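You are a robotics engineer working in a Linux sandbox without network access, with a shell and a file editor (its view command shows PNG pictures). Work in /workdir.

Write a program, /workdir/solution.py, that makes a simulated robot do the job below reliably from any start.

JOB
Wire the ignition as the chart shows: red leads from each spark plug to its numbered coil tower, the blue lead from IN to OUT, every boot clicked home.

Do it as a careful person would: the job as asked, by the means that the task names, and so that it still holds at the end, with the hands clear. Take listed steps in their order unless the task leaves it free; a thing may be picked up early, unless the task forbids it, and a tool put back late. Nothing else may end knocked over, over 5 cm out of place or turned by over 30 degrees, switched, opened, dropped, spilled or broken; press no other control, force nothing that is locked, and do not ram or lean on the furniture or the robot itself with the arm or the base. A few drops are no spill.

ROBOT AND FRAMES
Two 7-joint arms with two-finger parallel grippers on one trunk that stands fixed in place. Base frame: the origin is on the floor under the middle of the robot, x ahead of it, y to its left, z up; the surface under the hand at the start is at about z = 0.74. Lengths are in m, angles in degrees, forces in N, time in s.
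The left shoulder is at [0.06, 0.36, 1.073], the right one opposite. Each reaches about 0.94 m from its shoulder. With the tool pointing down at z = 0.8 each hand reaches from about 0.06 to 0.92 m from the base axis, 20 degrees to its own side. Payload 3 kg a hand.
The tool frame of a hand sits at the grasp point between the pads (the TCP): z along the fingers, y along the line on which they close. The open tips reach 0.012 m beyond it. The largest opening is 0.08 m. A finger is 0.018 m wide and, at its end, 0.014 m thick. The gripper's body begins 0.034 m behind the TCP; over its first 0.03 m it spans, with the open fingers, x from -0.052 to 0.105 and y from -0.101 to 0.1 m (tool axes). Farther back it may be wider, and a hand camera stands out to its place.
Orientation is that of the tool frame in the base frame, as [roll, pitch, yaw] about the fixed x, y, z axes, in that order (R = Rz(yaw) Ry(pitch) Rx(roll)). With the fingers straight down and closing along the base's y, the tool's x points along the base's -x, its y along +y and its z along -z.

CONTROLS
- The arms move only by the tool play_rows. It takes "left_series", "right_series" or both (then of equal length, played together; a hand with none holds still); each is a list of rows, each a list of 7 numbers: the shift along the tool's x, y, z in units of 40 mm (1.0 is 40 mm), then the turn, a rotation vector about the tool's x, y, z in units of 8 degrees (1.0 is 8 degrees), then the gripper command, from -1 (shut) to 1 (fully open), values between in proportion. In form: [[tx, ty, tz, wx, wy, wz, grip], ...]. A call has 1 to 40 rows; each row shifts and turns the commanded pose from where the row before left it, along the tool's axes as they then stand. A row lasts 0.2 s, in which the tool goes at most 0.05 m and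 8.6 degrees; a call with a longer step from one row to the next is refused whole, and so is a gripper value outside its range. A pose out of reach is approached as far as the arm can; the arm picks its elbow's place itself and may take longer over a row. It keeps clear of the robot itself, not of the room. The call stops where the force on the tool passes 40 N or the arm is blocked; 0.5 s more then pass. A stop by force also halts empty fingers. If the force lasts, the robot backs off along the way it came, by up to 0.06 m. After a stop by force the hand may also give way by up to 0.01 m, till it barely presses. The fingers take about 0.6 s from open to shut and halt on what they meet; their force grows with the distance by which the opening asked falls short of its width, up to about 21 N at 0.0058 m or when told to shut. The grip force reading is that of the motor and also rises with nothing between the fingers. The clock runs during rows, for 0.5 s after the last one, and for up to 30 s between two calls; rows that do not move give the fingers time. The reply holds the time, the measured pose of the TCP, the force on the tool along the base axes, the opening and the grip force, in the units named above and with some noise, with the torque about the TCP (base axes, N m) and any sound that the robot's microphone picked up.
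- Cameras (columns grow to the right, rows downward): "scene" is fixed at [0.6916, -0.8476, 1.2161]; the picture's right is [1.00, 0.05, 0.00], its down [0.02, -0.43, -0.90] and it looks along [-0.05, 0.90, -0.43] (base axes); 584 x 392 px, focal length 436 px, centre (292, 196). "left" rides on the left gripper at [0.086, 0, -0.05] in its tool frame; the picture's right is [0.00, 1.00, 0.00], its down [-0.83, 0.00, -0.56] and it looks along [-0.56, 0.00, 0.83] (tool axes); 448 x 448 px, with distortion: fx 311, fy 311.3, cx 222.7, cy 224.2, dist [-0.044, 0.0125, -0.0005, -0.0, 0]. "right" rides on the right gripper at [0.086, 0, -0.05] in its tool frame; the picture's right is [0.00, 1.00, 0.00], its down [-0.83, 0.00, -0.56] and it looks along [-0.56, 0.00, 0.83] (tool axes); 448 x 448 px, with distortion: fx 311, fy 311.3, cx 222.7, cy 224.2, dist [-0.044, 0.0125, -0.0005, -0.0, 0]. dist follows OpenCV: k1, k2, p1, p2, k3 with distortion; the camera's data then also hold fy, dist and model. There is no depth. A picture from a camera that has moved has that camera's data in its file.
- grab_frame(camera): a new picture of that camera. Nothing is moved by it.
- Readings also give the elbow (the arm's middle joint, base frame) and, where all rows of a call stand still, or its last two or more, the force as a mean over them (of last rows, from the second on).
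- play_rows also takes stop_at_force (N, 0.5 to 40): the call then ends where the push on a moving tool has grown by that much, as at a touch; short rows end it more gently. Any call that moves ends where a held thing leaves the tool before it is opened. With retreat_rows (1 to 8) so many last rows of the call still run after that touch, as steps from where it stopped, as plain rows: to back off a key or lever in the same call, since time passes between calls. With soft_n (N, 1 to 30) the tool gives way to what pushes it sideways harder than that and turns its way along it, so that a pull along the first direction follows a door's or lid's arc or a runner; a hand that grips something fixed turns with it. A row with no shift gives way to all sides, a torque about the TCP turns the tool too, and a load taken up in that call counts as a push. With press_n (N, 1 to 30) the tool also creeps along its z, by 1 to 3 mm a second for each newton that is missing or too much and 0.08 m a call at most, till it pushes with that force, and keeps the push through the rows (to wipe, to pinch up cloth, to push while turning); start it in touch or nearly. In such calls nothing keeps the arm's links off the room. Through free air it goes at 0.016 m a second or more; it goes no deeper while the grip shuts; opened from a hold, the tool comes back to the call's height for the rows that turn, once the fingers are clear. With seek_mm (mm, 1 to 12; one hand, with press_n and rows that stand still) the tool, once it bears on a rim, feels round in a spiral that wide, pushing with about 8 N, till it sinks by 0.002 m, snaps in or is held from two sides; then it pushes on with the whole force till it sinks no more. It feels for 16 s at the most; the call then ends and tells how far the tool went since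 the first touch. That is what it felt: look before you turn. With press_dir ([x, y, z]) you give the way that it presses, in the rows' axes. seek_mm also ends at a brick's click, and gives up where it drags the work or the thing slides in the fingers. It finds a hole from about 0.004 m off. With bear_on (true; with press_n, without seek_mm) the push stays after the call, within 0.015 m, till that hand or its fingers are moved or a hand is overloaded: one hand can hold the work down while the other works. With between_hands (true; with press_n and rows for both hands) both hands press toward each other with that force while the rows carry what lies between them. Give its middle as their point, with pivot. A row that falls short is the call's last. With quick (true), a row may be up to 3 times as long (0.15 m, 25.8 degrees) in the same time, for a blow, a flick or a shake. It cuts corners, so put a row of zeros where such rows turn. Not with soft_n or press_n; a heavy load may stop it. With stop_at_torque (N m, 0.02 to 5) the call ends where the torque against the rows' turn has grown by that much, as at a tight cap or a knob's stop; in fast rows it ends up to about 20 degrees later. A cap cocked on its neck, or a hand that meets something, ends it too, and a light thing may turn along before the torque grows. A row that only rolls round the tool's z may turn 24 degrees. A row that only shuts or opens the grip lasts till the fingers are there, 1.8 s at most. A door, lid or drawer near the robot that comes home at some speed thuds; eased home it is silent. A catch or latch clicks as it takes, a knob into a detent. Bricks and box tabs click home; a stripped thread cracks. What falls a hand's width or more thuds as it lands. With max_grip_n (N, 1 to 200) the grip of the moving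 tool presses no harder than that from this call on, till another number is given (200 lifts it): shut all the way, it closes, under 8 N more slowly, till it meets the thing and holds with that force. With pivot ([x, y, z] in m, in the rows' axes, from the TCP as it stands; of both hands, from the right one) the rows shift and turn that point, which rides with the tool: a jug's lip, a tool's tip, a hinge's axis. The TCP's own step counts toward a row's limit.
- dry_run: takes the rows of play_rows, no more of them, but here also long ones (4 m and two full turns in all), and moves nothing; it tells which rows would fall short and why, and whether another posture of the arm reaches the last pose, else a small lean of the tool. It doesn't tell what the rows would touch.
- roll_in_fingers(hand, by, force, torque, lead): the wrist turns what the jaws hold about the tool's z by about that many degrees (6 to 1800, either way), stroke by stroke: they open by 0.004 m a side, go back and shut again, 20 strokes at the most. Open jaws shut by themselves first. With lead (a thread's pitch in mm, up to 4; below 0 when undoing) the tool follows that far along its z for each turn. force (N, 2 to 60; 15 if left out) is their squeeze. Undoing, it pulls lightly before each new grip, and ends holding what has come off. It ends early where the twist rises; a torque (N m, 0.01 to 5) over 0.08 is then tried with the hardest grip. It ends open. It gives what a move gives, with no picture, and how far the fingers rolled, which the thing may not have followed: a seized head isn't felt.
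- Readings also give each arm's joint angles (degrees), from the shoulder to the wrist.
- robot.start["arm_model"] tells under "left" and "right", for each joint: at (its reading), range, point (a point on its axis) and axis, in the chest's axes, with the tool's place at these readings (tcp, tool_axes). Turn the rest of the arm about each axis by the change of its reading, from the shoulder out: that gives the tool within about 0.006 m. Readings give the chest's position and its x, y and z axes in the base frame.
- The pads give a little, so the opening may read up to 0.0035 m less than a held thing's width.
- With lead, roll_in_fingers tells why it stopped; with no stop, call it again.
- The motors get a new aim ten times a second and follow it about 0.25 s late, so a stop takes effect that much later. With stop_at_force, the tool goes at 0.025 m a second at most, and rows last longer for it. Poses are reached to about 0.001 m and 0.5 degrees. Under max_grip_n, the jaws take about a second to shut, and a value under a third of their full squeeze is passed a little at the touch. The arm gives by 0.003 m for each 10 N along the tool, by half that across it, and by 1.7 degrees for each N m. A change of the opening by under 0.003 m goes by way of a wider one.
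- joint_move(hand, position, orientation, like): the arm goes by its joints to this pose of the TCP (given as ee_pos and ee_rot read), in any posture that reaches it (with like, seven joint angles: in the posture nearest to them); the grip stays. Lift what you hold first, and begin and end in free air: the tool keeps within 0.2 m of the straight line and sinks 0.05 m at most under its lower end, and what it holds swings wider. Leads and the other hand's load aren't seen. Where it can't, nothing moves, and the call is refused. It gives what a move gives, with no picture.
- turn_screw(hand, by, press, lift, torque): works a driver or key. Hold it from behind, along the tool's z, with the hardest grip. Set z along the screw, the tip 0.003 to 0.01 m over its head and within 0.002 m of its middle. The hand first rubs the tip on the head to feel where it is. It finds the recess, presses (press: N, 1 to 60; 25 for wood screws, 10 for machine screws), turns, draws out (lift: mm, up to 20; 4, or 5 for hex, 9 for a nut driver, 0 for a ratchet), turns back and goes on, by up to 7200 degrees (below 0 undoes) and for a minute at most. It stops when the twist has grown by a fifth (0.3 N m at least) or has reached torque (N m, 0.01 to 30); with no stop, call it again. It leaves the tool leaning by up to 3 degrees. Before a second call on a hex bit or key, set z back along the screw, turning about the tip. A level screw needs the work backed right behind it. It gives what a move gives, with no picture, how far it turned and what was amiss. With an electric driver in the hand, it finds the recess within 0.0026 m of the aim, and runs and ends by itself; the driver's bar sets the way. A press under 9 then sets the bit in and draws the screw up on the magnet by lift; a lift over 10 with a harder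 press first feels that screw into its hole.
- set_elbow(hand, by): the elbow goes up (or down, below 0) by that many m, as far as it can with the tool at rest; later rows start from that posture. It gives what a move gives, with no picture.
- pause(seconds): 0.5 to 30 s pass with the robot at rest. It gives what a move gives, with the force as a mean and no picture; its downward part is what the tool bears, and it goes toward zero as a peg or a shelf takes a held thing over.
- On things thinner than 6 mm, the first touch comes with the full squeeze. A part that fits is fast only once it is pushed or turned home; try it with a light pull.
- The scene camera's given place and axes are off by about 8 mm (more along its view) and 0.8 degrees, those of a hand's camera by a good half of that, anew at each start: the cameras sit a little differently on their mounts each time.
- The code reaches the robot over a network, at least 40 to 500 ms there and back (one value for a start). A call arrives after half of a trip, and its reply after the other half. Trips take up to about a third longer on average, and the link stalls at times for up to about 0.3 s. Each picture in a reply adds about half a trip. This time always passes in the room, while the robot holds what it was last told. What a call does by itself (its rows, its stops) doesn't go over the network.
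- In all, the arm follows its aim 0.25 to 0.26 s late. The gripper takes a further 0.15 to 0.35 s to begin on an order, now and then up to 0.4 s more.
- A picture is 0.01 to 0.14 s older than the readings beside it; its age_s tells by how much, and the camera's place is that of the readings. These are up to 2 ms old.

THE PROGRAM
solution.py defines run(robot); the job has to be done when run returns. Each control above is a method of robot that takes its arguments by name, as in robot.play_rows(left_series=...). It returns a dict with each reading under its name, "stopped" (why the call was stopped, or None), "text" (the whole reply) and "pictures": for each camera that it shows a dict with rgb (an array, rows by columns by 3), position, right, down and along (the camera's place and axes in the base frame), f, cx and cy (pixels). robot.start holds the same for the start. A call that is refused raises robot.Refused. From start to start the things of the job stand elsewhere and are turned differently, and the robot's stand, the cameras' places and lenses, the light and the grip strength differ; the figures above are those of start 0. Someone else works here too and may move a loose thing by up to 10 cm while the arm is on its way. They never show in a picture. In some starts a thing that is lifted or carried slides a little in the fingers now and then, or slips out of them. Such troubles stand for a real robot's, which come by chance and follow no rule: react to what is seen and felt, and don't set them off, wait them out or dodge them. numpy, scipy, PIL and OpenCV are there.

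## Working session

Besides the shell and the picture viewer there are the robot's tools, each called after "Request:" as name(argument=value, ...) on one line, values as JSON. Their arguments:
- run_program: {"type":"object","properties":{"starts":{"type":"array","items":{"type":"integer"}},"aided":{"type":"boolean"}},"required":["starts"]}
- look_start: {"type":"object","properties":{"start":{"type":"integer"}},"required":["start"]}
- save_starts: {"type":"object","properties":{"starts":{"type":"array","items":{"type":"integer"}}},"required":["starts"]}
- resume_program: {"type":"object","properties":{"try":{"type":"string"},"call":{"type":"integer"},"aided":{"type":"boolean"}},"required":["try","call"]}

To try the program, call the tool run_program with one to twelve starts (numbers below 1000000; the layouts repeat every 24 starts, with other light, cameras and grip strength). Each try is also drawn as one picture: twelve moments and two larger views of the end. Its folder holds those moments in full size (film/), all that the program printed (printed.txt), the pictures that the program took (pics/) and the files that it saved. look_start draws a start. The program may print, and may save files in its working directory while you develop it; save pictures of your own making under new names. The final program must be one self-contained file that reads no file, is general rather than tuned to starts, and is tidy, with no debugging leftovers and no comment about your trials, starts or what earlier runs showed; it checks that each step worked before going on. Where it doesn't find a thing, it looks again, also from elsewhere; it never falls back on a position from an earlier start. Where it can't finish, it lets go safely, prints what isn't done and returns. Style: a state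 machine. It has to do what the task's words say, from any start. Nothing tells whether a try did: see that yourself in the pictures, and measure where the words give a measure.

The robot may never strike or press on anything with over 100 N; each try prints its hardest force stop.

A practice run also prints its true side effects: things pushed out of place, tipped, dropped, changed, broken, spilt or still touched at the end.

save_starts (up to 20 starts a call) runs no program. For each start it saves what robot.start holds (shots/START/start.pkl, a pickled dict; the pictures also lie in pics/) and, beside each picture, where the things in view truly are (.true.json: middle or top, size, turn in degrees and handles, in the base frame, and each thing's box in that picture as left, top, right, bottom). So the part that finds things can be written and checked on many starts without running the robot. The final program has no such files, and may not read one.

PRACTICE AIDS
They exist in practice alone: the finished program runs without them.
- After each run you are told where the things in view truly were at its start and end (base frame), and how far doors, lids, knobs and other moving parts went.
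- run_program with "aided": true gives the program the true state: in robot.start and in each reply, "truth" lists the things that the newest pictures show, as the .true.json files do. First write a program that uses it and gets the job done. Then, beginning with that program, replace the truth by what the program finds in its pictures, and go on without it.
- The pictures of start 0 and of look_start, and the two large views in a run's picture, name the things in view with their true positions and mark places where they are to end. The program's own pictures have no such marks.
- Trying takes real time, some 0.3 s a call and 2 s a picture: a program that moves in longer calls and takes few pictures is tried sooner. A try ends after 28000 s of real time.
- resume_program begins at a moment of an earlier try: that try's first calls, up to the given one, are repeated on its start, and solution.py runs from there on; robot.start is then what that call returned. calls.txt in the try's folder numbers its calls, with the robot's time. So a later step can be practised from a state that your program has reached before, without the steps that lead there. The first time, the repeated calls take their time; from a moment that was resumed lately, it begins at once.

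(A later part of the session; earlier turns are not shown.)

```bash
cd /workdir && cat runs/033_start4816/say.txt | head -230
```

```text
  heard []
S0 t=46 #32 r[0.98,0.92]c12 r[1.01,0.99]c14 r[0.99,0.97]c17 r[0.92,0.90]c19 b[0.76,0.73]c10
> right red carry-45 (0.623 -0.094 0.752 y2 t0) op20 c3.9 -> (0.584 -0.364 0.754 y59 t0)
  hover [-0.  0.  0.] 0 True None
  down [ 0.2 -0.3  0.2  0.  -0.  -0.2] [-0.4  0.  -0.4]
  gap 0.0066 6.5 [0.2 0.3 0.4]
  laid True [-1. -0.  0.] 0.0064
  overhang 0 0
  heard []
S1 t=127 #62 r[0.93,0.92]c14 r[0.97,0.92]c14 r[0.96,0.92]c17 r[0.92,0.88]c19 b[0.74,0.70]c10
> right red carry75 (0.742 -0.247 0.766 y-3 t0) op20 c6.1 -> (0.604 -0.504 0.754 y-42 t0)
  hover [0.  0.9 0. ] 0 True None
  down [-0.   0.7  0.3 -0.  -0.2  0. ] [ 0.3  0.3 -0.3]
  gap 0.0057 7.7 [ 0.4 -0.4  0.4]
  laid True [ 0. -0. -1.] 0.0057
  overhang 0 776
  heard []
S2 t=205 #92 r[0.98,0.76]c10 r[0.92,0.91]c13 r[1.03,0.98]c16 r[0.94,0.90]c18 b[1.00,0.97]c13
> right red carry80 (0.624 0.064 0.752 y3 t0) op20 c0.2 -> (0.594 -0.199 0.754 y-9 t0)
  hover [-0.   0.8  0. ] 0 True None
  down [-0.4  0.8  1.2 -0.1 -0.  -0.1] [ 0.2 -0.7  0. ]
  gap 0.0072 5.2 [-0.4  0.1 -0.3]
  laid True [0. 0. 1.] 0.007
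  overhang 0 0
  heard []
S3 t=280 #122 r[1.00,0.75]c11 r[0.93,0.90]c13 r[0.96,0.91]c14 r[0.93,0.90]c17 b[1.00,0.98]c13
> right red PLUG7 (0.664 -0.013 0.755 y83 t13) op36 c0.0 -> (0.796 -0.180 0.795 y-0 t13)
  hover [1.3 1.  0. ] 0 True 0.87
  down [ 0.5  0.6 -0.1 -0.1  0.2  0. ] [ 0.2  0.  -0.4]
  gap 0.017 41.4 [-0.1  0.4 -0.6]
  inspect 0.77 seen-held [ 0.4 -0. ] 0
  pre [-0.3  0.5  0.1 -0.4  0.  -0.2]
  pre [-0.3  0.5  0.1 -0.4  0.  -0.2]
  in 1.2 [-2.6  3.3 -1.5] []
  push 24 -0.1 0.017 [-1.8  1.  -1.7] ['snap']
  heard ['snap']
S4 t=351 #152 r[0.98,0.77]c11 r[P7,0.93]c12 r[0.92,0.91]c12 r[0.94,0.90]c18 b[0.96,0.95]c13
> left red PLUG2 (0.607 0.034 0.755 y-100 t-13) op36 c0.6 -> (0.796 0.085 0.795 y-180 t-13)
  hover [-0.  -0.7  0. ] 2 True 0.88
  down [ 0.1  1.1  0.5  0.  -0.   0.1] [ 0.1 -0.5  0.2]
  gap 0.0167 37.6 [-0.2 -0.9 -0.1]
  inspect 0.92 seen-held [ 0.6 -0. ] 0
  pre [ 0.5  0.4  0.8 -0.1  0.1 -0.2]
  pre [-0.5  0.2  0.1  0.  -0.1  0.3]
  in 0.9 [-0.7  0.8 -0.4] []
  push 24 -0.8 0.0167 [-3.2  1.9  2.2] ['snap']
  heard ['snap']
S5 t=425 #183 r[P2,P7]c4 r[0.99,0.76]c11 r[0.91,0.91]c13 r[0.93,0.87]c18 b[1.00,0.98]c12
> right red carry90 (0.623 -0.520 0.754 y-19 t0) op20 c3.7 -> (0.604 -0.134 0.754 y-17 t0)
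  hover [0.4 1.1 0. ] 0 True None
  down [-0.9  0.2  0.6  0.1  0.1 -0.2] [-0.4 -0.3 -0.3]
  gap 0.0066 5.5 [0.2 0.5 0.2]
  laid True [-0.  0.  0.] 0.0065
  overhang 0 0
  heard []
S6 t=504 #214 r[P2,P7]c3 r[0.98,0.94]c13 r[0.93,0.91]c13 r[0.91,0.87]c18 b[0.99,0.96]c11
> right red PLUG6 (0.658 0.049 0.756 y86 t23) op28 c2.7 -> (0.796 -0.135 0.795 y-0 t23)
  hover [-0.2  3.   0. ] -2 True 0.84
  down [ 0.8 -0.2 -0.4  0.2  0.1  0. ] [ 0.  -0.5  0.9]
  gap 0.0166 42.1 [-1.1  0.4  0.8]
  inspect 0.85 seen-held [ 0.1 -1.5] 1
  pre [ 0.7  0.2 -0.6 -0.2  0.1  0. ]
  pre [-0.4 -0.2  0.2  0.3  0.1 -0. ]
  in -0.2 [ 0.8  0.7 -2.7] ['snap']
  heard ['snap']
S7 t=577 #244 r[P2,P7]c4 r[P6,1.00]c12 r[0.90,0.89]c13 r[0.94,0.90]c18 b[0.97,0.93]c11
> left red PLUG1 (0.576 0.064 0.755 y-88 t-13) op36 c0.6 -> (0.796 0.145 0.795 y-180 t-13)
  hover [-0.2  0.5  0. ] 1 True 0.85
  down [ 0.8  1.   0.7 -0.2 -0.  -0.2] [-0.7  0.3  0. ]
  gap 0.0167 38.1 [0.6 0.3 1.5]
  inspect 0.90 seen-held [ 1.  -0.4] -3
  pre [ 0.9 -0.4  1.1 -0.   0.  -0. ]
  pre [ 0.1  0.4 -0.2 -0.   0.  -0. ]
  in 0.4 [-2.9 -1.4  0.7] []
  push 24 -0.9 0.0168 [-1.6  0.2 -0.8] ['snap']
  heard ['snap']
S8 t=653 #276 r[P1,P6]c2 r[P2,P7]c4 r[0.92,0.90]c13 r[0.90,0.75]c18 b[0.99,0.96]c10
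> left red carry85 (0.766 0.352 0.752 y-20 t0) op20 c4.4 -> (0.589 -0.044 0.754 y-196 t0)
  hover [-0.1 -0.2  0. ] 0 True None
  down [ 0.3  0.2  1.4  0.1 -0.1  0.2] [ 0.6 -0.8 -0.8]
  gap 0.0064 5.4 [0.6 0.4 0.1]
  laid True [1. 1. 1.] 0.0063
  overhang 0 0
  heard []
S9 t=732 #306 r[P1,P6]c3 r[P2,P7]c4 r[0.91,0.89]c13 r[1.03,0.99]c17 b[0.99,0.96]c11
> right red PLUG4 (0.639 0.145 0.755 y91 t18) op36 c1.4 -> (0.796 -0.045 0.795 y-0 t18)
  hover [-0.3  2.1  0. ] 0 True 0.86
  down [ 0.9  0.1  0.7  0.1 -0.2 -0.1] [0.5 0.1 1.7]
  gap 0.017 42.0 [-0.4  0.5  1. ]
  inspect 0.80 seen-held [-0.6 -0.7] 0
  pre [-0.4  0.3 -0.9  0.3 -0.2  0.2]
  pre [-0.3  0.2  0.3 -0.2  0.  -0.2]
  in 0.9 [-0.5  1.1 -1. ] []
  push 24 -0.9 0.017 [-1.2 -0.9  0.8] ['snap']
  heard ['snap']
S10 t=807 #337 r[P1,P6]c3 r[P2,P7]c4 r[0.91,0.89]c13 r[P4,1.01]c14 b[0.99,0.97]c11
> left red PLUG0 (0.574 0.148 0.755 y-89 t-13) op36 c0.6 -> (0.796 0.205 0.795 y-180 t-13)
  hover [-1.2 -0.9  0. ] 1 True 0.85
  down [-0.4  0.3  0.9 -0.   0.2  0. ] [-0.7 -0.5 -0.2]
  gap 0.0166 38.5 [-0.6 -1.   0.6]
  inspect 0.95 seen-held [-0.1 -0.2] 0
  pre [0.4 0.5 0.2 0.2 0.1 0. ]
  pre [0.4 0.5 0.2 0.2 0.1 0. ]
  in 0.7 [-2.7 -0.8 -1.2] []
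  push 24 -0.7 0.0166 [-2.  -0.4 -1.6] ['snap']
  heard ['snap']
S11 t=880 #367 r[P1,P6]c4 r[P2,P7]c4 r[P0,P4]c5 r[0.93,0.91]c14 b[0.96,0.94]c11
> right red carry-90 (0.570 -0.377 0.752 y56 t0) op20 c6.9 -> (0.610 0.036 0.754 y11 t0)
  hover [ 1.  -0.7  0. ] 0 True None
  down [ 0.6  0.3  1.1 -0.1 -0.2  0. ] [0.4 0.  0. ]
  gap 0.0064 5.7 [-0.5  0.  -0.2]
  laid True [ 1. -0.  1.] 0.0064
  overhang 0 207
  heard []
S12 t=952 #397 r[P1,P6]c3 r[P2,P7]c4 r[P0,P4]c5 r[1.01,0.98]c14 b[0.99,0.96]c10
> left red PLUG3 (0.645 -0.152 0.755 y-89 t18) op36 c1.5 -> (0.796 0.025 0.795 y-0 t18)
  hover [ 0.9 -1.3  0. ] -1 True 0.84
  down [ 1.6 -0.2  2.3  0.2 -0.3  0.8] [0.2 1.  4.1]
  gap 0.0171 42.2 [-0.2  0.6  2.9]
  inspect 0.89 seen-held [-0.2  0.1] 2
  pre [ 0.7 -0.7 -0.4 -0.2  0.1 -0.1]
  pre [-0.4 -0.3  0.4  0.3  0.   0.4]
  in 0.8 [-1.1  0.8 -2.9] []
  push 24 -0.2 0.0171 [-2.1  0.4 -3.4] ['snap']
  heard ['snap']
S13 t=1027 #429 r[P1,P6]c3 r[P2,P7]c3 r[P0,P4]c6 r[P3,1.00]c13 b[0.99,0.96]c11
> right red PLUG5 (0.569 -0.164 0.755 y90 t-13) op36 c0.6 -> (0.796 -0.090 0.795 y180 t-13)
  hover [0.2 0.4 0. ] -3 True 0.84
  down [ 0.1 -0.2  0.5 -0.  -0.2  0. ] [ 0.2 -0.7  0.6]
  gap 0.0163 36.9 [-0.3 -0.2  0.4]
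  inspect 0.84 seen-held [ 0.8 -0.9] 0
  pre [-0.6 -0.7  1.2 -0.3 -0.  -0.1]
  pre [ 0.3 -0.4  0.2  0.2  0.   0. ]
  in 0.5 [-2.   0.8  0.8] []
  push 24 -0.6 0.0163 [-5.3 -1.4  1.7] ['snap']
  heard ['snap']
S14 t=1102 #460 r[P1,P6]c3 r[P3,P5]c3 r[P2,P7]c4 r[P0,P4]c4 b[0.99,0.96]c11
> right blue carry-80 (0.680 -0.382 0.752 y-17 t0) op20 c0.5 -> (0.604 -0.224 0.754 y194 t0)
  hover [0.4 1.2 0. ] 0 True None
  down [ 1.3  0.2  0.5 -0.2 -0.1  0.1] [-0.2 -0.2  0. ]
  gap 0.0044 6.2 [ 0.5 -0.1  0.5]
  laid True [-0.  0.  1.] 0.0044
  overhang 0 0
  heard []
S15 t=1182 #491 r[P1,P6]c2 r[P2,P7]c3 r[P3,P5]c4 r[P0,P4]c5 b[1.04,1.00]c10
> right blue PLUG8 (0.665 -0.362 0.755 y-83 t13) op36 c0.0 -> (0.796 -0.225 0.795 y-0 t13)
  hover [0.4 0.1 0. ] 0 True 0.88
  down [-0.1 -0.2  0.9  0.1  0.  -0. ] [ 0.3 -0.8 -0.5]
  gap 0.0171 41.5 [-0.7  0.  -0.1]
right hand, blue lead: it slipped out; looking again
  heard []
S16 t=1234 #514 r[P1,P6]c3 r[P2,P7]c3 r[P3,P5]c4 r[P0,P4]c5 b[1.06,1.01]c10
> right blue PLUG8 (0.668 -0.365 0.755 y-80 t13) op36 c1.0 -> (0.796 -0.225 0.795 y-0 t13)
  hover [ 0.9 -0.7  0. ] -2 True 0.88
  down [ 0.8  0.1  0.7 -0.1  0.  -0.1] [-0.1 -0.4  0.4]
  gap 0.0167 41.8 [-0.5 -0.6  0.2]
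  inspect 0.71 seen-held [-0.   1.4] -2
  pre [ 0.7 -0.5  0.2 -0.   0.2 -0.2]
  pre [-0.1  0.1  0.5 -0.1  0.   0.2]
  in 0.1 [-1.1  1.6  0.8] []
  push 24 -1.0 0.0165 [-1.2 -0.3  3.1] ['snap']
  heard ['snap']
S17 t=1308 #545 r[P1,P6]c3 r[P2,P7]c3 r[P3,P5]c4 r[P0,P4]c5 b[P8,1.07]c9
> right blue PLUG9 (0.590 -0.370 0.755 y-101 t8) op36 c0.3 -> (0.796 -0.310 0.795 y-0 t8)
  hover [ 0.6 -0.1  0. ] 0 True 0.88
  down [-0.6  0.2  0.1  0.2  0.2  0.1] [ 0.9  0.6 -0.7]
  gap 0.0167 41.8 [ 0.1 -0.1  0.3]
  inspect 0.69 seen-held [ 0.2 -1.2] -5
  pre [-2.1  0.5  0.5  0.   0.   0.1]
  pre [-0.4 -0.1 -0.6  0.   0.   0.1]
  in -0.2 [-2.4  1.4  0.8] []
  push 24 -0.7 0.0167 [-5.2  1.4 -0.4] []
  push 28 -0.6 0.0167 [-3.7  0.8  0.7] []
  push 30 32.4 0.0037 [-6.1  0.   1.4] []
right hand, blue lead: no click; looking again
  heard []
S18 t=1393 #585 r[P1,P6]c2 r[P2,P7]c3 r[P3,P5]c4 r[P0,P4]c5 b[P8,P9]c3
> right blue REPLUG9 (0.786 -0.310 0.800 y-0 t14) op30 c0.0 -> (0.786 -0.310 0.800 y-0 t14)
  down [ 0.6  0.  -0.6 -0.1 -0.1 -0.2] [-1.   0.2 -0.3]
  gap 0.0166 42.1 [-0.7  0.4 -0.2]
  loosen 11.9 [ 1.  -0.2  0.4] []
  push 24 -1.5 0.0166 [-4.2 -1.6 -0.1] []
  push 28 -1.6 0.0166 [-6.2  1.7  0.4] []
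  push 30 33.0 0.0037 [-6.   0.4  2.3] []
right hand, blue lead: no click; looking again
  heard []
S19 t=1459 #616 r[P1,P6]c2 r[P2,P7]c3 r[P3,P5]c4 r[P0,P4]c6 b[P8,P9]c2
> right blue REPLUG9 (0.786 -0.310 0.800 y-0 t14) op30 c0.0 -> (0.786 -0.310 0.800 y-0 t14)
  down [ 0.7  0.9  0.5 -0.2  0.  -0.3] [-0.2 -0.5 -1.1]
  gap 0.0165 37.7 [-0.3 -0.3  0.6]
  loosen 11.3 [1.2 0.2 0.5] []
  push 24 -1.0 0.0165 [-4.   1.4  0.6] []
  push 28 -1.3 0.0165 [-6.4  1.3  2.3] []
  push 30 33.2 0.0033 [-5.5  0.3  0.5] []
right hand, blue lead: no click; looking again
  heard []
S20 t=1527 #647 r[P1,P6]c3 r[P3,P5]c4 r[P2,P7]c4 r[P0,P4]c6 b[P8,P9]c3
> right blue REPLUG9 (0.786 -0.310 0.800 y-0 t14) op30 c0.0 -> (0.786 -0.310 0.800 y-0 t14)
  down [ 0.7  0.1  0.1  0.1 -0.1  0.1] [-1.   1.5  0. ]
  gap 0.0167 38.3 [-0.3  0.8 -0.6]
  loosen 11.9 [0.1 0.2 0.3] []
  push 24 -1.5 0.0167 [-4.8  0.4 -0.3] []
  push 28 -1.4 0.0167 [-2.8  1.   0.3] []
  push 30 33.0 0.0035 [-3.6 -0.2  2.4] []
right hand, blue lead: no click; looking again
  heard []
S21 t=1591 #678 r[P1,P6]c2 r[P2,P7]c3 r[P3,P5]c4 r[P0,P4]c4 b[P8,P9]c3
> right blue REPLUG9 (0.786 -0.310 0.800 y-0 t14) op30 c0.0 -> (0.786 -0.310 0.800 y-0 t14)
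  down [-0.1  0.   0.2 -0.1  0.1  0.3] [ 0.4  0.1 -0.4]
  gap 0.0169 38.1 [0.1 0.1 0.2]
  loosen 12.1 [-0.5  0.5  0.4] []
  push 24 -1.5 0.0169 [-3.5 -0.1  0.3] []
  push 28 -1.7 0.0169 [-7.   1.2  1.8] []
  push 30 32.5 0.004 [-4.6  0.9  1.4] []
right hand, blue lead: no click; looking again
  heard []
S22 t=1655 #709 r[P1,P6]c2 r[P2,P7]c3 r[P3,P5]c4 r[P0,P4]c5 b[P8,P9]c3
> right blue REPLUG9 (0.786 -0.310 0.800 y-0 t14) op30 c0.0 -> (0.786 -0.310 0.800 y-0 t14)
  down [-0.1 -0.2 -0.2  0.1 -0.1  0. ] [0.  0.6 0.8]
  gap 0.0164 41.7 [ 0.3  0.3 -0.2]
  loosen 12.0 [ 0.2 -0.1  0.2] []
  push 24 -1.3 0.0164 [-2.9  0.2 -1.3] []
  push 28 -1.4 0.0164 [-3.9  0.3 -0.7] []
  push 30 32.6 0.0033 [-4.6  0.2  2.5] []
right hand, blue lead: no click; looking again
  heard []
S23 t=1720 #740 r[P1,P6]c2 r[P2,P7]c4 r[P3,P5]c4 r[P0,P4]c6 b[P8,P9]c2
> right blue REPLUG9 (0.786 -0.310 0.800 y-0 t14) op30 c0.0 -> (0.786 -0.310 0.800 y-0 t14)
  down [-0.2  0.3 -0.2 -0.2 -0.2  0. ] [ 0.5 -0.7 -0.6]
  gap 0.0167 38.1 [-0.6  0.  -0.2]
```

```bash
cd /workdir && cat src/g_job.py; cat t_push.py
```

```text
# ----------------------------------------------------------------------------- the job

CLEAR_Z = TABLE_Z + 0.17
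HOVER = 0.06
SHOWING_Z, WATCH_TILT = CARRY_Z + 0.01, 20  # for showing a held boot to the other hand's camera
STAND_OFF = HOME + 0.028  # the mouth is then clear of the post's tip
BOOT_GRIP, CABLE_GRIP = 200, 4  # held lightly, a cable can roll between the pads as it is laid down
MOST_MOVES = 70


class State(Enum):
    FIND_BOARD = auto()
    SURVEY = auto()
    PLAN = auto()
    APPROACH = auto()
    GRASP = auto()
    PULL_OFF = auto()
    LAY_DOWN = auto()
    CHECK_EDGE = auto()
    INSPECT = auto()
    INSERT = auto()
    LOOSEN = auto()
    PUSH = auto()
    PUSH_FROM_BEHIND = auto()
    LET_GO = auto()
    FINISH = auto()
    DONE = auto()


class Job:
    """One method for each state; each returns the next state."""

    def __init__(self, robot):
        self.rig = Rig(robot)
        self.board = None
        self.leads = []
        self.filled, self.clicked = set(), set()
        self.tried = []  # where the fingers have been since the last click
        self.vain_looks = 0
        self.unplugged = []  # posts from which a boot had to come off again
        self.moves_made = 0
        self.move = None
        self.held = None  # the boot between the fingers, in the tool's frame
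        self.misses = 0  # repeated steps within this move
        self.refusals = 0

    def park(self, hand):
        pose = pose_at([0.47, 0.46 * SIDE[hand], 1.02])
        if self.rig.miss(hand, pose) > 0.01:
            self.rig.swing(hand, pose)

    def look_at(self, hand, target, distance, yaw, tilt):
        self.rig.move(hand, pose_looking_at(target, distance, yaw * SIDE[hand], tilt), rest=2)
        return self.rig.look(hand)

    def look_again(self, state):
        self.vain_looks += 1
        return state if self.vain_looks < 5 else State.FINISH

    def find_board(self):
        """Read the numerals on both blocks, and fit the board and the cameras' mounts to them."""
        MARK('board')
        views, rows, farther = [], {}, 0.015 * self.vain_looks
        for hand, posts in (("right", TOWERS), ("left", PLUGS)):
            self.park(OTHER[hand])
            for x, y in product((0.83, 0.73), (0.12, 0.22, 0.0)):
                views.append(self.look_at(hand, np.array([x, y * SIDE[hand], BLOCK_TOP_Z]), 0.26 + farther, 0, 0))
                rows[hand] = find_row(views[-1], posts)
                if rows[hand]:
                    break
            else:
                return self.look_again(State.FIND_BOARD)
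            middle = np.mean([numeral.point for numeral in rows[hand]], axis=0) - [0.012, 0, 0]
            views += [self.look_at(hand, middle, distance + farther, yaw, tilt)
                      for distance, yaw, tilt in ((0.23, -40, 12), (0.21, 0, 30), (0.23, 35, 14))]
        self.board = board_from_rows(rows["left"], rows["right"])
        if not (self.board and calibrate(self.board, list(self.rig.cameras.values()), views)):
            for camera in self.rig.cameras.values():
                camera.correct(np.zeros(6))
            return self.look_again(State.FIND_BOARD)
        self.vain_looks = 0
        MARK('calibrated', CALIBRATED(self))
        return State.SURVEY

    def survey(self):
        """Look over the table with both hands' cameras: which posts are filled, and how do the leads lie?"""
        MARK('survey')
        rig, board = self.rig, self.board
        aside = 0.03 * (-1) ** self.vain_looks * min(self.vain_looks, 2)
        stations = [{hand: pose_looking_at(board.to_base([-0.155, y + aside - 0.48 * (hand == "right"), TABLE_Z]),
                                           0.38, board.yaw, tilt + 3 * self.vain_looks) for hand in HANDS}
                    for y, tilt in ((0.17, -22), (0.05, 4), (-0.07, -22), (-0.19, 4))]
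        if rig.tcp("left")[1] + rig.tcp("right")[1] < 0:
            stations.reverse()
        if self.move:
            rig.swing(self.move.hand, stations[0][self.move.hand])
        shots = []
        for station in stations:
            rig.opening = dict.fromkeys(HANDS, WIDEST)
            rig.move_both({hand: [pose] for hand, pose in station.items()}, rest=2)
            shots += [Colours(rig.look(hand), board) for hand in HANDS]
        self.filled = {post for post in range(len(POST_Y)) if is_filled(board, shots, post)}
        if rig.sounds.count("pop") > len(self.clicked - self.filled):
            self.clicked.clear()  # some boot came loose but still sits on its post
        self.clicked &= self.filled
        SAY('  heard', rig.sounds)
        rig.sounds.clear()
        self.leads = [lead for colour in LEAD_COUNT for lead in find_leads(board, shots, colour, self.filled)]
        MARK('leads', LEADS(self.leads))
        return State.PLAN

    def choose_move(self):
        planner = Planner(self.board, self.leads, self.tried, self.unplugged)
        for lead in self.leads:
            for end in lead.ends:
                if end.post in self.filled - self.clicked:
                    grasp = planner.seated_grasp(lead, end)
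                    return replace(grasp, post=end.post, goal=grasp.pose)
        return planner.next_move(sure=self.vain_looks > 0)

    def plan(self):
        if len(self.clicked) == len(POST_Y) or self.moves_made >= MOST_MOVES:
            return State.FINISH
        self.move = self.choose_move()
        MARK('move', MOVE(self.move))
        if not self.move:
            self.tried.clear()
            return self.look_again(State.SURVEY)
        self.moves_made += 1
        self.vain_looks = self.misses = 0
        self.tried.append(self.move.pose[:3])
        return State.APPROACH

    def approach(self):
        """Hover over the grasp and see that the thing is still there."""
        rig, move = self.rig, self.move
        self.park(OTHER[move.hand])
        rig.opening[move.hand] = move.opening
        hover = shifted(move.pose, HOVER * UP)
        if not (rig.swing(move.hand, lifted(hover, CLEAR_Z)) and rig.move(move.hand, hover, step=0.03, rest=2)):
            return self.setback("no way there")
        if move.boot and move.boot.post is not None:
            return State.GRASP
        MARK('hover')
        shot = Colours(rig.look(move.hand), self.board)
        if move.boot:
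            boot = search_boot([shot], move.boot, [0.002, 0.002, 0.0, 5.0, 0.0], 6)
            shift, turn, seen = boot.middle - move.boot.middle, wrap(boot.yaw - move.boot.yaw), boot.score > 0.45
        else:
            (shift, seen), turn = cable_shift(shot, move.lead, move.pose), 0.0
        SAY('  hover', np.round(shift * 1e3, 1), round(turn), seen, move.boot and round(boot.score, 2))
        if not seen or np.linalg.norm(shift) > 0.009 or abs(turn) > 15:
            return self.setback("not where it was")
        across = heading(move.pose[3] + 90)
        move.pose = move.pose + pose_at(across * (shift @ across), turn)
        return State.GRASP

    def report(self, trouble):
        print(f"{self.move.hand} hand, {self.move.lead.colour} lead: {trouble}")

    def setback(self, reason):
        self.report(reason + "; looking again")
        return State.LET_GO

    def holding(self):
        gap = self.rig.gap(self.move.hand)
        return 0.0145 < gap < 0.02 if self.move.boot else 0.0015 < gap < 0.01

    def grasp(self):
        rig, move = self.rig, self.move
        free = rig.move(move.hand, move.pose, step=0.005, rest=1, stop_at_force=6)
        SAY('  down', np.round((rig.pose(move.hand) - move.pose) * [1e3, 1e3, 1e3, 1, 1, 1], 1), rig.force(move.hand))
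        if rig.tcp(move.hand)[2] > move.pose[2] + 0.0035:
            return self.setback("something is in the fingers' way")
        if not free or rig.tcp(move.hand)[2] < lowest_tcp(move.pose[4]) + 0.0005:
            rig.move(move.hand, shifted(rig.aim[move.hand], 0.0008 * UP))  # the fingertips must not bear on the table
        touch, squeeze = (0.015, BOOT_GRIP) if move.boot else (0.004, CABLE_GRIP)
        rig.set_opening(move.hand, touch, 0.0, max_grip_n=squeeze)
        SAY('  gap', rig.gap(move.hand), rig.reading[move.hand + '_grasp_force'], rig.force(move.hand))
        if not self.holding():
            return self.setback("missed")
        seated = move.boot and move.boot.post is not None
        if move.post is None:
            return State.PULL_OFF if seated else State.LAY_DOWN
        axes = rig.tool_axes(move.hand)
        self.held = Boot(move.boot.colour, (move.boot.middle - rig.tcp(move.hand)) @ axes * [1, 0, 1],
                         unit(move.boot.axis @ axes * [1, 0, 1]))
        return State.LOOSEN if seated else State.INSPECT

    def pull_off(self):
        """Take a boot off its post again."""
        move = self.move
        self.report("taking a boot off its post, to begin this lead anew")
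        self.unplugged.append(move.boot.post)
        pulled = self.rig.move(move.hand, shifted(move.pose, -0.04 * heading(self.board.yaw)), step=0.003,
                               stop_at_force=25)
        return State.LAY_DOWN if pulled and self.holding() else self.setback("it didn't come off")

    def lay_down(self):
        rig, move = self.rig, self.move
        over, *down = move.route
        if move.overhanging:  # pulled up along the table's front, a boot would catch under the edge
            depth = self.board.to_local(rig.tcp(move.hand))[0] - TABLE_FRONT
            outside = shifted(rig.aim[move.hand], -(depth + 0.02) * heading(self.board.yaw))
            rig.move(move.hand, lifted(outside, TABLE_Z + 0.06), lifted(outside, over[2]), stop_at_force=12)
        carried = (rig.move(move.hand, lifted(rig.aim[move.hand], over[2]), over, step=0.025, rest=4 * bool(down))
                   and rig.move(move.hand, *down, shifted(move.goal, 0.025 * UP), step=0.012))
        here = rig.aim[move.hand]
        rig.move(move.hand, pose_at([*here[:2], move.goal[2]], *here[3:]), step=0.005, stop_at_force=4)
        SAY('  laid', carried, np.round((rig.tcp(move.hand) - move.goal[:3]) * 1e3), rig.gap(move.hand))
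        if not (carried and self.holding()):
            return self.setback("it is no longer gripped" if carried else "it caught on something")
        return State.LET_GO if move.boot else State.CHECK_EDGE

    def check_edge(self):
        """Before a cable is let go near the table's front, the other hand looks whether a leg hangs over."""
        move, board = self.move, self.board
        x, y, _ = board.to_local(move.goal[:3])
        if x > TABLE_FRONT + 0.11 or self.misses >= 3:
            return State.LET_GO
        MARK('edge')
        view = self.look_at(OTHER[move.hand], board.to_base([TABLE_FRONT, y, TABLE_Z]), 0.5, -75, 14)
        self.park(OTHER[move.hand])
        places, lengths = Colours(view, board).overhang(move.lead.colour)
        others = lead_balls([lead for lead in self.leads if lead is not move.lead])
        own = (gaps(places, others) > 0.025) & (gaps(places, move.goal[None]) < 0.28)
        SAY('  overhang', round(lengths[own].sum() * 1e3), round(lengths.sum() * 1e3))
        return self.lay_again("it hangs over the edge") if lengths[own].sum() > 0.008 else State.LET_GO

    def lay_again(self, reason):
        self.report(reason + "; laying it down again")
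        move = self.move
        self.misses += 1
        depth = self.board.to_local(move.goal[:3])[0] - TABLE_FRONT
        move.overhanging = depth < 0.11 and len(move.route) > 1
        inward = heading(self.board.yaw) * np.clip(0.12 - depth, 0, 0.02)
        move.goal, move.route = shifted(move.goal, inward), [shifted(pose, inward) for pose in move.route]
        return State.LAY_DOWN

    def inspect_again(self, reason, most):
        """Look at the held boot in another place; after so many misses, put it back on the table."""
        self.misses += 1
        if self.misses < most:
            return State.INSPECT
        self.report(reason + "; putting it back")
        move = self.move
        move.goal, move.route = shifted(move.pose, 0.002 * UP), [lifted(move.pose, CARRY_Z)]
        return State.LAY_DOWN

    def facing_post(self, distance, tilt=None):
        """The pose that holds the boot's mouth in line with its post, its middle so far from the board."""
        pose = pose_at(np.zeros(3), self.move.goal[3], self.move.goal[4] if tilt is None else tilt)
        socket = self.held.middle + 0.018 * self.held.axis
        return shifted(pose, self.board.before_post(self.move.post, distance - 0.018) - axes_of(pose) @ socket)

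    def distance_left(self):
        """How far the held boot is from home."""
        return (self.facing_post(HOME)[:3] - self.rig.tcp(self.move.hand)) @ heading(self.board.yaw)

    def showing_places(self):
        """Places to hold a boot up before its post; first those where no other boot will be seen behind it."""
        move, board = self.move, self.board
        asides = np.array([0.0, 0.04, 0.08])
        sides = np.clip(POST_Y[move.post], -0.47, -0.02) + board.side_of_mate(move.post) * asides
        places = board.to_base([[-0.135, max(y, -0.47), SHOWING_Z] for y in sides])
        sight = heading(board.yaw + 90 * SIDE[move.hand], WATCH_TILT - CAMERA_DIP)
        behind = places + sight * (TABLE_Z + BOOT_RADIUS - SHOWING_Z) / sight[2]
        alike = [end.spine() for lead in self.leads for end in lead.loose
                 if end is not move.boot and end.colour == move.boot.colour]
        return places[np.argsort(asides + ramp(gaps(behind, np.vstack([np.zeros(3), *alike])), 0.05, 0.02))]

    def inspect(self):
        """Hold the boot up before its post, where the other hand's camera sees how it sits in the fingers."""
        rig, move, board = self.rig, self.move, self.board
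        hand, facing = move.hand, -np.sign(self.held.axis[0])
        place = self.showing_places()[self.misses]
        upright = pose_at(place, *move.goal[3:5])
        rig.move(hand, lifted(rig.aim[hand], CARRY_Z), upright, step=0.025)
        if not self.holding():
            return self.setback("it slipped out")
        watch = pose_looking_at(place, 0.29, board.yaw + 90 * SIDE[hand], WATCH_TILT)
        aside = shifted(watch, [-0.08, -0.2 * SIDE[hand], 0.0])
        rig.move_both({hand: [pose_at(place, *move.goal[3:5], -28 * SIDE[hand] * facing)],
                       OTHER[hand]: [aside, watch]}, rest=2)
        MARK('inspect', (hand, BOOT(self.held), rig.tcp(hand), rig.tool_axes(hand)))
        seen = boot_in_fingers(Colours(rig.look(OTHER[hand]), board), rig.tcp(hand), rig.tool_axes(hand), self.held)
        HELD(self, seen)
        rig.move_both({hand: [upright], OTHER[hand]: [aside]})
        if not self.holding():
            return self.setback("it slipped out")
        if seen.score > 0.5:
            self.held = seen
        leans = [lean for lean in range(5, 28)
                 if reach_cost(hand, self.facing_post(HOME - 0.005, facing * lean)) < np.inf]
        lean = min(leans, key=lambda value: abs(value - self.held.pitch), default=np.inf)
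        if abs(lean - self.held.pitch) > 10 or self.held.middle @ self.held.axis < -0.009:
            return self.inspect_again("it sits askew in the fingers", 2)
        move.goal[4] = facing * lean
        return State.INSERT

    def insert(self):
        rig, hand = self.rig, self.move.hand
        before = self.facing_post(STAND_OFF)
        rig.move(hand, lifted(self.facing_post(STAND_OFF + 0.01), CARRY_Z - 0.015), before, step=0.02, rest=2)
        SAY('  pre', np.round((rig.pose(hand) - before) * [1e3, 1e3, 1e3, 1, 1, 1], 1))
        rig.settle_at(hand, before)
        SAY('  pre', np.round((rig.pose(hand) - before) * [1e3, 1e3, 1e3, 1, 1, 1], 1))
        if not self.holding():
            return self.setback("it slipped out")
        rig.move(hand, self.facing_post(HOME), step=0.002, stop_at_force=6)
        SAY('  in', round(self.distance_left() * 1e3, 1), rig.force(hand), rig.sounds)
        if self.distance_left() < 0.009 or "snap" in rig.sounds:
            return State.PUSH
        rig.move(hand, self.facing_post(STAND_OFF + 0.01), step=0.008)
        return self.inspect_again("it doesn't find the post", 3)

    def loosen(self):
        """Draw a boot back a little that is on its post without a click heard, to push it home anew."""
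        self.rig.move(self.move.hand, self.facing_post(HOME + 0.012), step=0.002, stop_at_force=25)
        SAY('  loosen', round(self.distance_left() * 1e3, 1), self.rig.force(self.move.hand), self.rig.sounds)
        self.rig.sounds.clear()
        return State.PUSH if self.holding() else self.setback("it slipped out")

    def clicks_toward(self, pose, force):
        """Push toward a pose and ease off, unless the click has come already; whether it was heard."""
        rig, hand = self.rig, self.move.hand
        if "snap" not in rig.sounds:
            rig.move(hand, pose, step=0.001, stop_at_force=force)
            SAY('  push', force, round(self.distance_left() * 1e3, 1), rig.gap(hand), rig.force(hand), rig.sounds)
            rig.move(hand, rig.pose(hand), step=0.004)
        return "snap" in rig.sounds

    def home(self):
        self.clicked.add(self.move.post)
        self.tried.clear()
        return State.LET_GO

    def push(self):
        """Push the boot till it clicks; if it doesn't, it gets a second, harder push."""
        for beyond, force in ((0.010, 24), (0.016, 28)):
            if self.clicks_toward(self.facing_post(HOME - beyond), force):
                return self.home()
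        return State.PUSH_FROM_BEHIND

    def push_from_behind(self):
        """Where the fingers only slide along the boot, shut them round the cable and push on the boot's end."""
        rig, move = self.rig, self.move
        rig.set_opening(move.hand, 0.026)
        behind = pose_at(self.board.before_post(move.post, HOME + 0.038), *rig.aim[move.hand][3:5])
        rig.move(move.hand, behind, step=0.01)
        rig.set_opening(move.hand, 0.0)
        stroke = 0.045 if self.holding() else 0.022  # the boot may have slid back between the fingers
        clicked = self.clicks_toward(shifted(behind, stroke * heading(self.board.yaw)), 30)
        return self.home() if clicked else self.setback("no click")

    def let_go(self):
        """Open and draw back; a cable that stays hooked on a finger is shut in and laid down again."""
        rig, hand = self.rig, self.move.hand
        here, shut = rig.aim[hand], rig.opening[hand] == 0.0
        if shut:
            between_posts = self.board.to_local(here[:3])[0] > -0.08
            rig.set_opening(hand, min(rig.gap(hand) + 0.004, 0.028), 0.032 if between_posts else 0.048)
        may_hook = shut and not self.move.boot and self.misses < 5
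        MARK('letgo')
        for height, step in ((here[2] + 0.035, 0.012), (CLEAR_Z, 0.045)):
            rig.move(hand, lifted(rig.aim[hand], height), step=step)
            if may_hook and Colours(rig.look(hand), self.board).lead_on_fingers():
                rig.set_opening(hand, 0.0)
                return self.lay_again("it hangs on a finger")
        return State.SURVEY

    def after_refusal(self, state, refusal):
        """Let go and look anew; give up if the robot keeps refusing."""
        print(f"refused in {state.name}: {refusal}")
        self.refusals += 1
        if state is State.FINISH:
            return State.DONE
        return State.LET_GO if self.move and self.refusals < 6 else State.FINISH

    def finish(self):
        """Say how the job stands, and take the open hands clear."""
        names = [f"spark plug {number} to tower {number}" for number in range(1, 5)] + ["IN to OUT"]
        pairs = self.board.pairs() if self.board else [(None,)] * len(names)
        open_jobs = [name for name, pair in zip(names, pairs) if not self.clicked.issuperset(pair)]
        print("Not done: " + ", ".join(open_jobs) if open_jobs else "All five leads are wired and clicked home.")
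        self.rig.opening = dict.fromkeys(HANDS, WIDEST)
        self.rig.move_both({hand: [pose_at([0.5, 0.22 * SIDE[hand], 1.08], tilt=12)] for hand in HANDS})
        SAY('END filled', sorted(self.filled), 'clicked', sorted(self.clicked), 'moves', self.moves_made)
        return State.DONE


def run(robot):
    job, state = Job(robot), State.FIND_BOARD
    while state is not State.DONE:
        try:
            state = getattr(job, state.name.lower())()
        except robot.Refused as refusal:
            state = job.after_refusal(state, refusal)
from off import *
import sys
L=Log(sys.argv[1]); hand=sys.argv[2]
idx=[i for i,e in enumerate(L.L) if e[0]!='mark']
for r in sys.argv[3:]:
    a,b=map(int,r.split('-')); calls(L,idx[a],idx[b]+1,hand); print()
```

```bash
cd /workdir && python t_push.py 033_start4816 right 546-580 586-610 | cut -c1-260; ls runs/033_start4816; tail -30 runs/033_start4816/printed.txt
```

```text
#546 joint 0 1319.1 [0.6521, -0.1046, 1.0326] [0.7, 1.3, 0.7] 0.0802    
#547 joint 0 1322.0 [0.5893, -0.3697, 0.9098] [-0.2, -0.6, -0.4] 0.0802    
#548 play_ 8 1324.3 [0.5892, -0.3692, 0.8156] [0.1, 0.0, -0.7] 0.0366    
#550 play_ 16 1328.7 [0.5896, -0.3695, 0.7548] [0.9, 0.6, -0.7] 0.0366    
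#551 play_ 2 1330.4 [0.5896, -0.3695, 0.7547] [0.1, -0.1, 0.3] 0.0167    
#552 play_ 19 1334.9 [0.6888, -0.264, 0.8598] [0.5, 0.7, -0.3] 0.0167    
#553 play_ 22 1340.1 [0.6881, -0.2641, 0.8603] [0.3, -1.0, 0.4] 0.0167    
#555 play_ 7 1343.1 [0.688, -0.2641, 0.8601] [-0.6, -0.3, 0.0] 0.0167    
#556 play_ 10 1345.8 [0.756, -0.309, 0.7998] [0.4, -0.2, -0.7] 0.0167    
#557 play_ 2 1346.9 [0.759, -0.309, 0.7989] [0.3, 1.0, -0.3] 0.0167    
#558 play_ 2 1348.1 [0.7582, -0.3106, 0.7997] [0.4, 0.4, -0.1] 0.0167    
#559 play_ 2 1349.2 [0.7577, -0.3096, 0.7987] [-0.2, -0.4, -0.1] 0.0167    
#560 play_ 17 1353.3 [0.7863, -0.3089, 0.7979] [-2.4, 1.4, 0.8] 0.0167    
#561 play_ 13 1356.3 [0.7868, -0.3093, 0.7982] [-5.2, 1.4, -0.4] 0.0167  stopped in row 11 (right hand): the force on the tool changed by as mu  
#562 play_ 1 1357.2 [0.7867, -0.3092, 0.7981] [-3.3, 1.0, -1.6] 0.0167    
#563 play_ 18 1360.2 [0.7867, -0.3091, 0.7982] [-3.7, 0.8, 0.7] 0.0167  stopped in row 11 (right hand): the force on the tool changed by as mu  
#564 play_ 1 1361.2 [0.7866, -0.309, 0.7981] [-3.6, -0.7, -0.6] 0.0167    
#565 play_ 1 1362.8 [0.7874, -0.3084, 0.7989] [0.2, 0.1, 0.0] 0.0256    
#566 play_ 6 1364.7 [0.7501, -0.3098, 0.7944] [1.1, -0.4, -1.0] 0.0256    
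#567 play_ 1 1366.1 [0.75, -0.3092, 0.7944] [-2.7, 1.2, -0.1] 0.0037    
#568 play_ 25 1370.3 [0.7537, -0.309, 0.7922] [-6.1, 0.0, 1.4] 0.0037  stopped in row 18 (right hand): the force on the tool changed by as mu  
#569 play_ 1 1371.3 [0.7541, -0.3093, 0.7915] [-7.4, 0.1, 1.5] 0.0037    
#570 play_ 2 1374.5 [0.7525, -0.3097, 0.7923] [0.1, -0.4, -0.9] 0.0322    
#571 play_ 5 1376.3 [0.756, -0.3085, 0.8267] [0.9, -0.7, -0.2] 0.0322    
#572 play_ 2 1377.4 [0.7555, -0.3075, 0.9078] [-0.6, -0.4, 0.7] 0.0322    
#573 joint 0 1379.6 [0.524, -0.4645, 0.9952] [0.7, 0.2, 0.1] 0.0322    
#574 play_ 17 1383.8 [0.5241, -0.4642, 0.9952] [-0.3, 1.0, -0.3] 0.0799    
#577 play_ 8 1386.9 [0.6501, -0.3436, 1.0321] [0.6, 0.4, -0.5] 0.0799    
#580 play_ 8 1389.9 [0.5248, -0.2241, 0.9962] [-1.0, -0.5, 0.1] 0.0799    

#586 joint 0 1405.9 [0.6514, -0.1027, 1.0342] [0.8, 0.4, -0.1] 0.0799    
#587 joint 0 1408.2 [0.7851, -0.3094, 0.9096] [0.4, 0.6, 0.0] 0.0799    
#588 play_ 4 1410.2 [0.786, -0.3091, 0.8593] [0.6, 0.2, -0.6] 0.0299    
#589 play_ 16 1414.1 [0.7862, -0.3095, 0.7994] [-1.0, 0.2, -0.3] 0.0299    
#590 play_ 2 1415.9 [0.786, -0.3092, 0.7992] [-0.7, 0.4, -0.2] 0.0166    
#591 play_ 8 1418.2 [0.7741, -0.3098, 0.7984] [1.0, -0.2, 0.4] 0.0166    
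#592 play_ 25 1424.0 [0.7875, -0.3091, 0.7993] [-4.2, -1.6, -0.1] 0.0166  stopped in row 25 (right hand): the force on the tool changed by as mu  
#593 play_ 1 1424.9 [0.7874, -0.3091, 0.7992] [-3.8, 1.7, -2.0] 0.0166    
#594 play_ 17 1428.0 [0.7876, -0.3092, 0.7993] [-6.2, 1.7, 0.4] 0.0166  stopped in row 12 (right hand): the force on the tool changed by as mu  
#595 play_ 1 1429.0 [0.7875, -0.3092, 0.7991] [-5.3, 0.9, -0.7] 0.0166    
#596 play_ 1 1431.1 [0.7874, -0.3092, 0.7993] [-0.1, -0.4, 0.8] 0.0254    
#597 play_ 6 1433.0 [0.7507, -0.3095, 0.7971] [-0.1, -0.1, -0.1] 0.0254    
#598 play_ 1 1434.4 [0.7507, -0.3095, 0.7967] [0.7, 0.8, 0.4] 0.0037    
#599 play_ 25 1438.2 [0.753, -0.3093, 0.7936] [-6.0, 0.4, 2.3] 0.0037  stopped in row 15 (right hand): the force on the tool changed by as mu  
#600 play_ 1 1439.1 [0.753, -0.3096, 0.7936] [-5.0, 1.8, 1.8] 0.0037    
#601 play_ 2 1441.5 [0.7525, -0.3097, 0.7945] [0.3, -1.3, 0.2] 0.032    
#602 play_ 5 1443.2 [0.7548, -0.309, 0.8281] [-0.4, -0.7, 0.0] 0.032    
#603 play_ 2 1444.5 [0.7533, -0.3094, 0.9113] [0.7, -0.6, 0.4] 0.032    
#604 joint 0 1446.9 [0.6514, -0.104, 1.0326] [-1.0, -1.2, 0.4] 0.032    
#605 play_ 9 1449.4 [0.6514, -0.104, 1.0327] [-0.1, -0.6, -0.2] 0.08    
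#608 play_ 8 1452.5 [0.5245, -0.2249, 0.9946] [0.2, 0.1, -0.1] 0.08    

calls.txt
film
film.png
log.pkl
pics
printed.txt
say.txt
solution.py
END filled [0, 1, 2, 3, 4, 5, 6, 7, 8, 9] clicked [0, 1, 2, 3, 4, 5, 6, 7, 8] moves 30 real 2862 cpu 446
```

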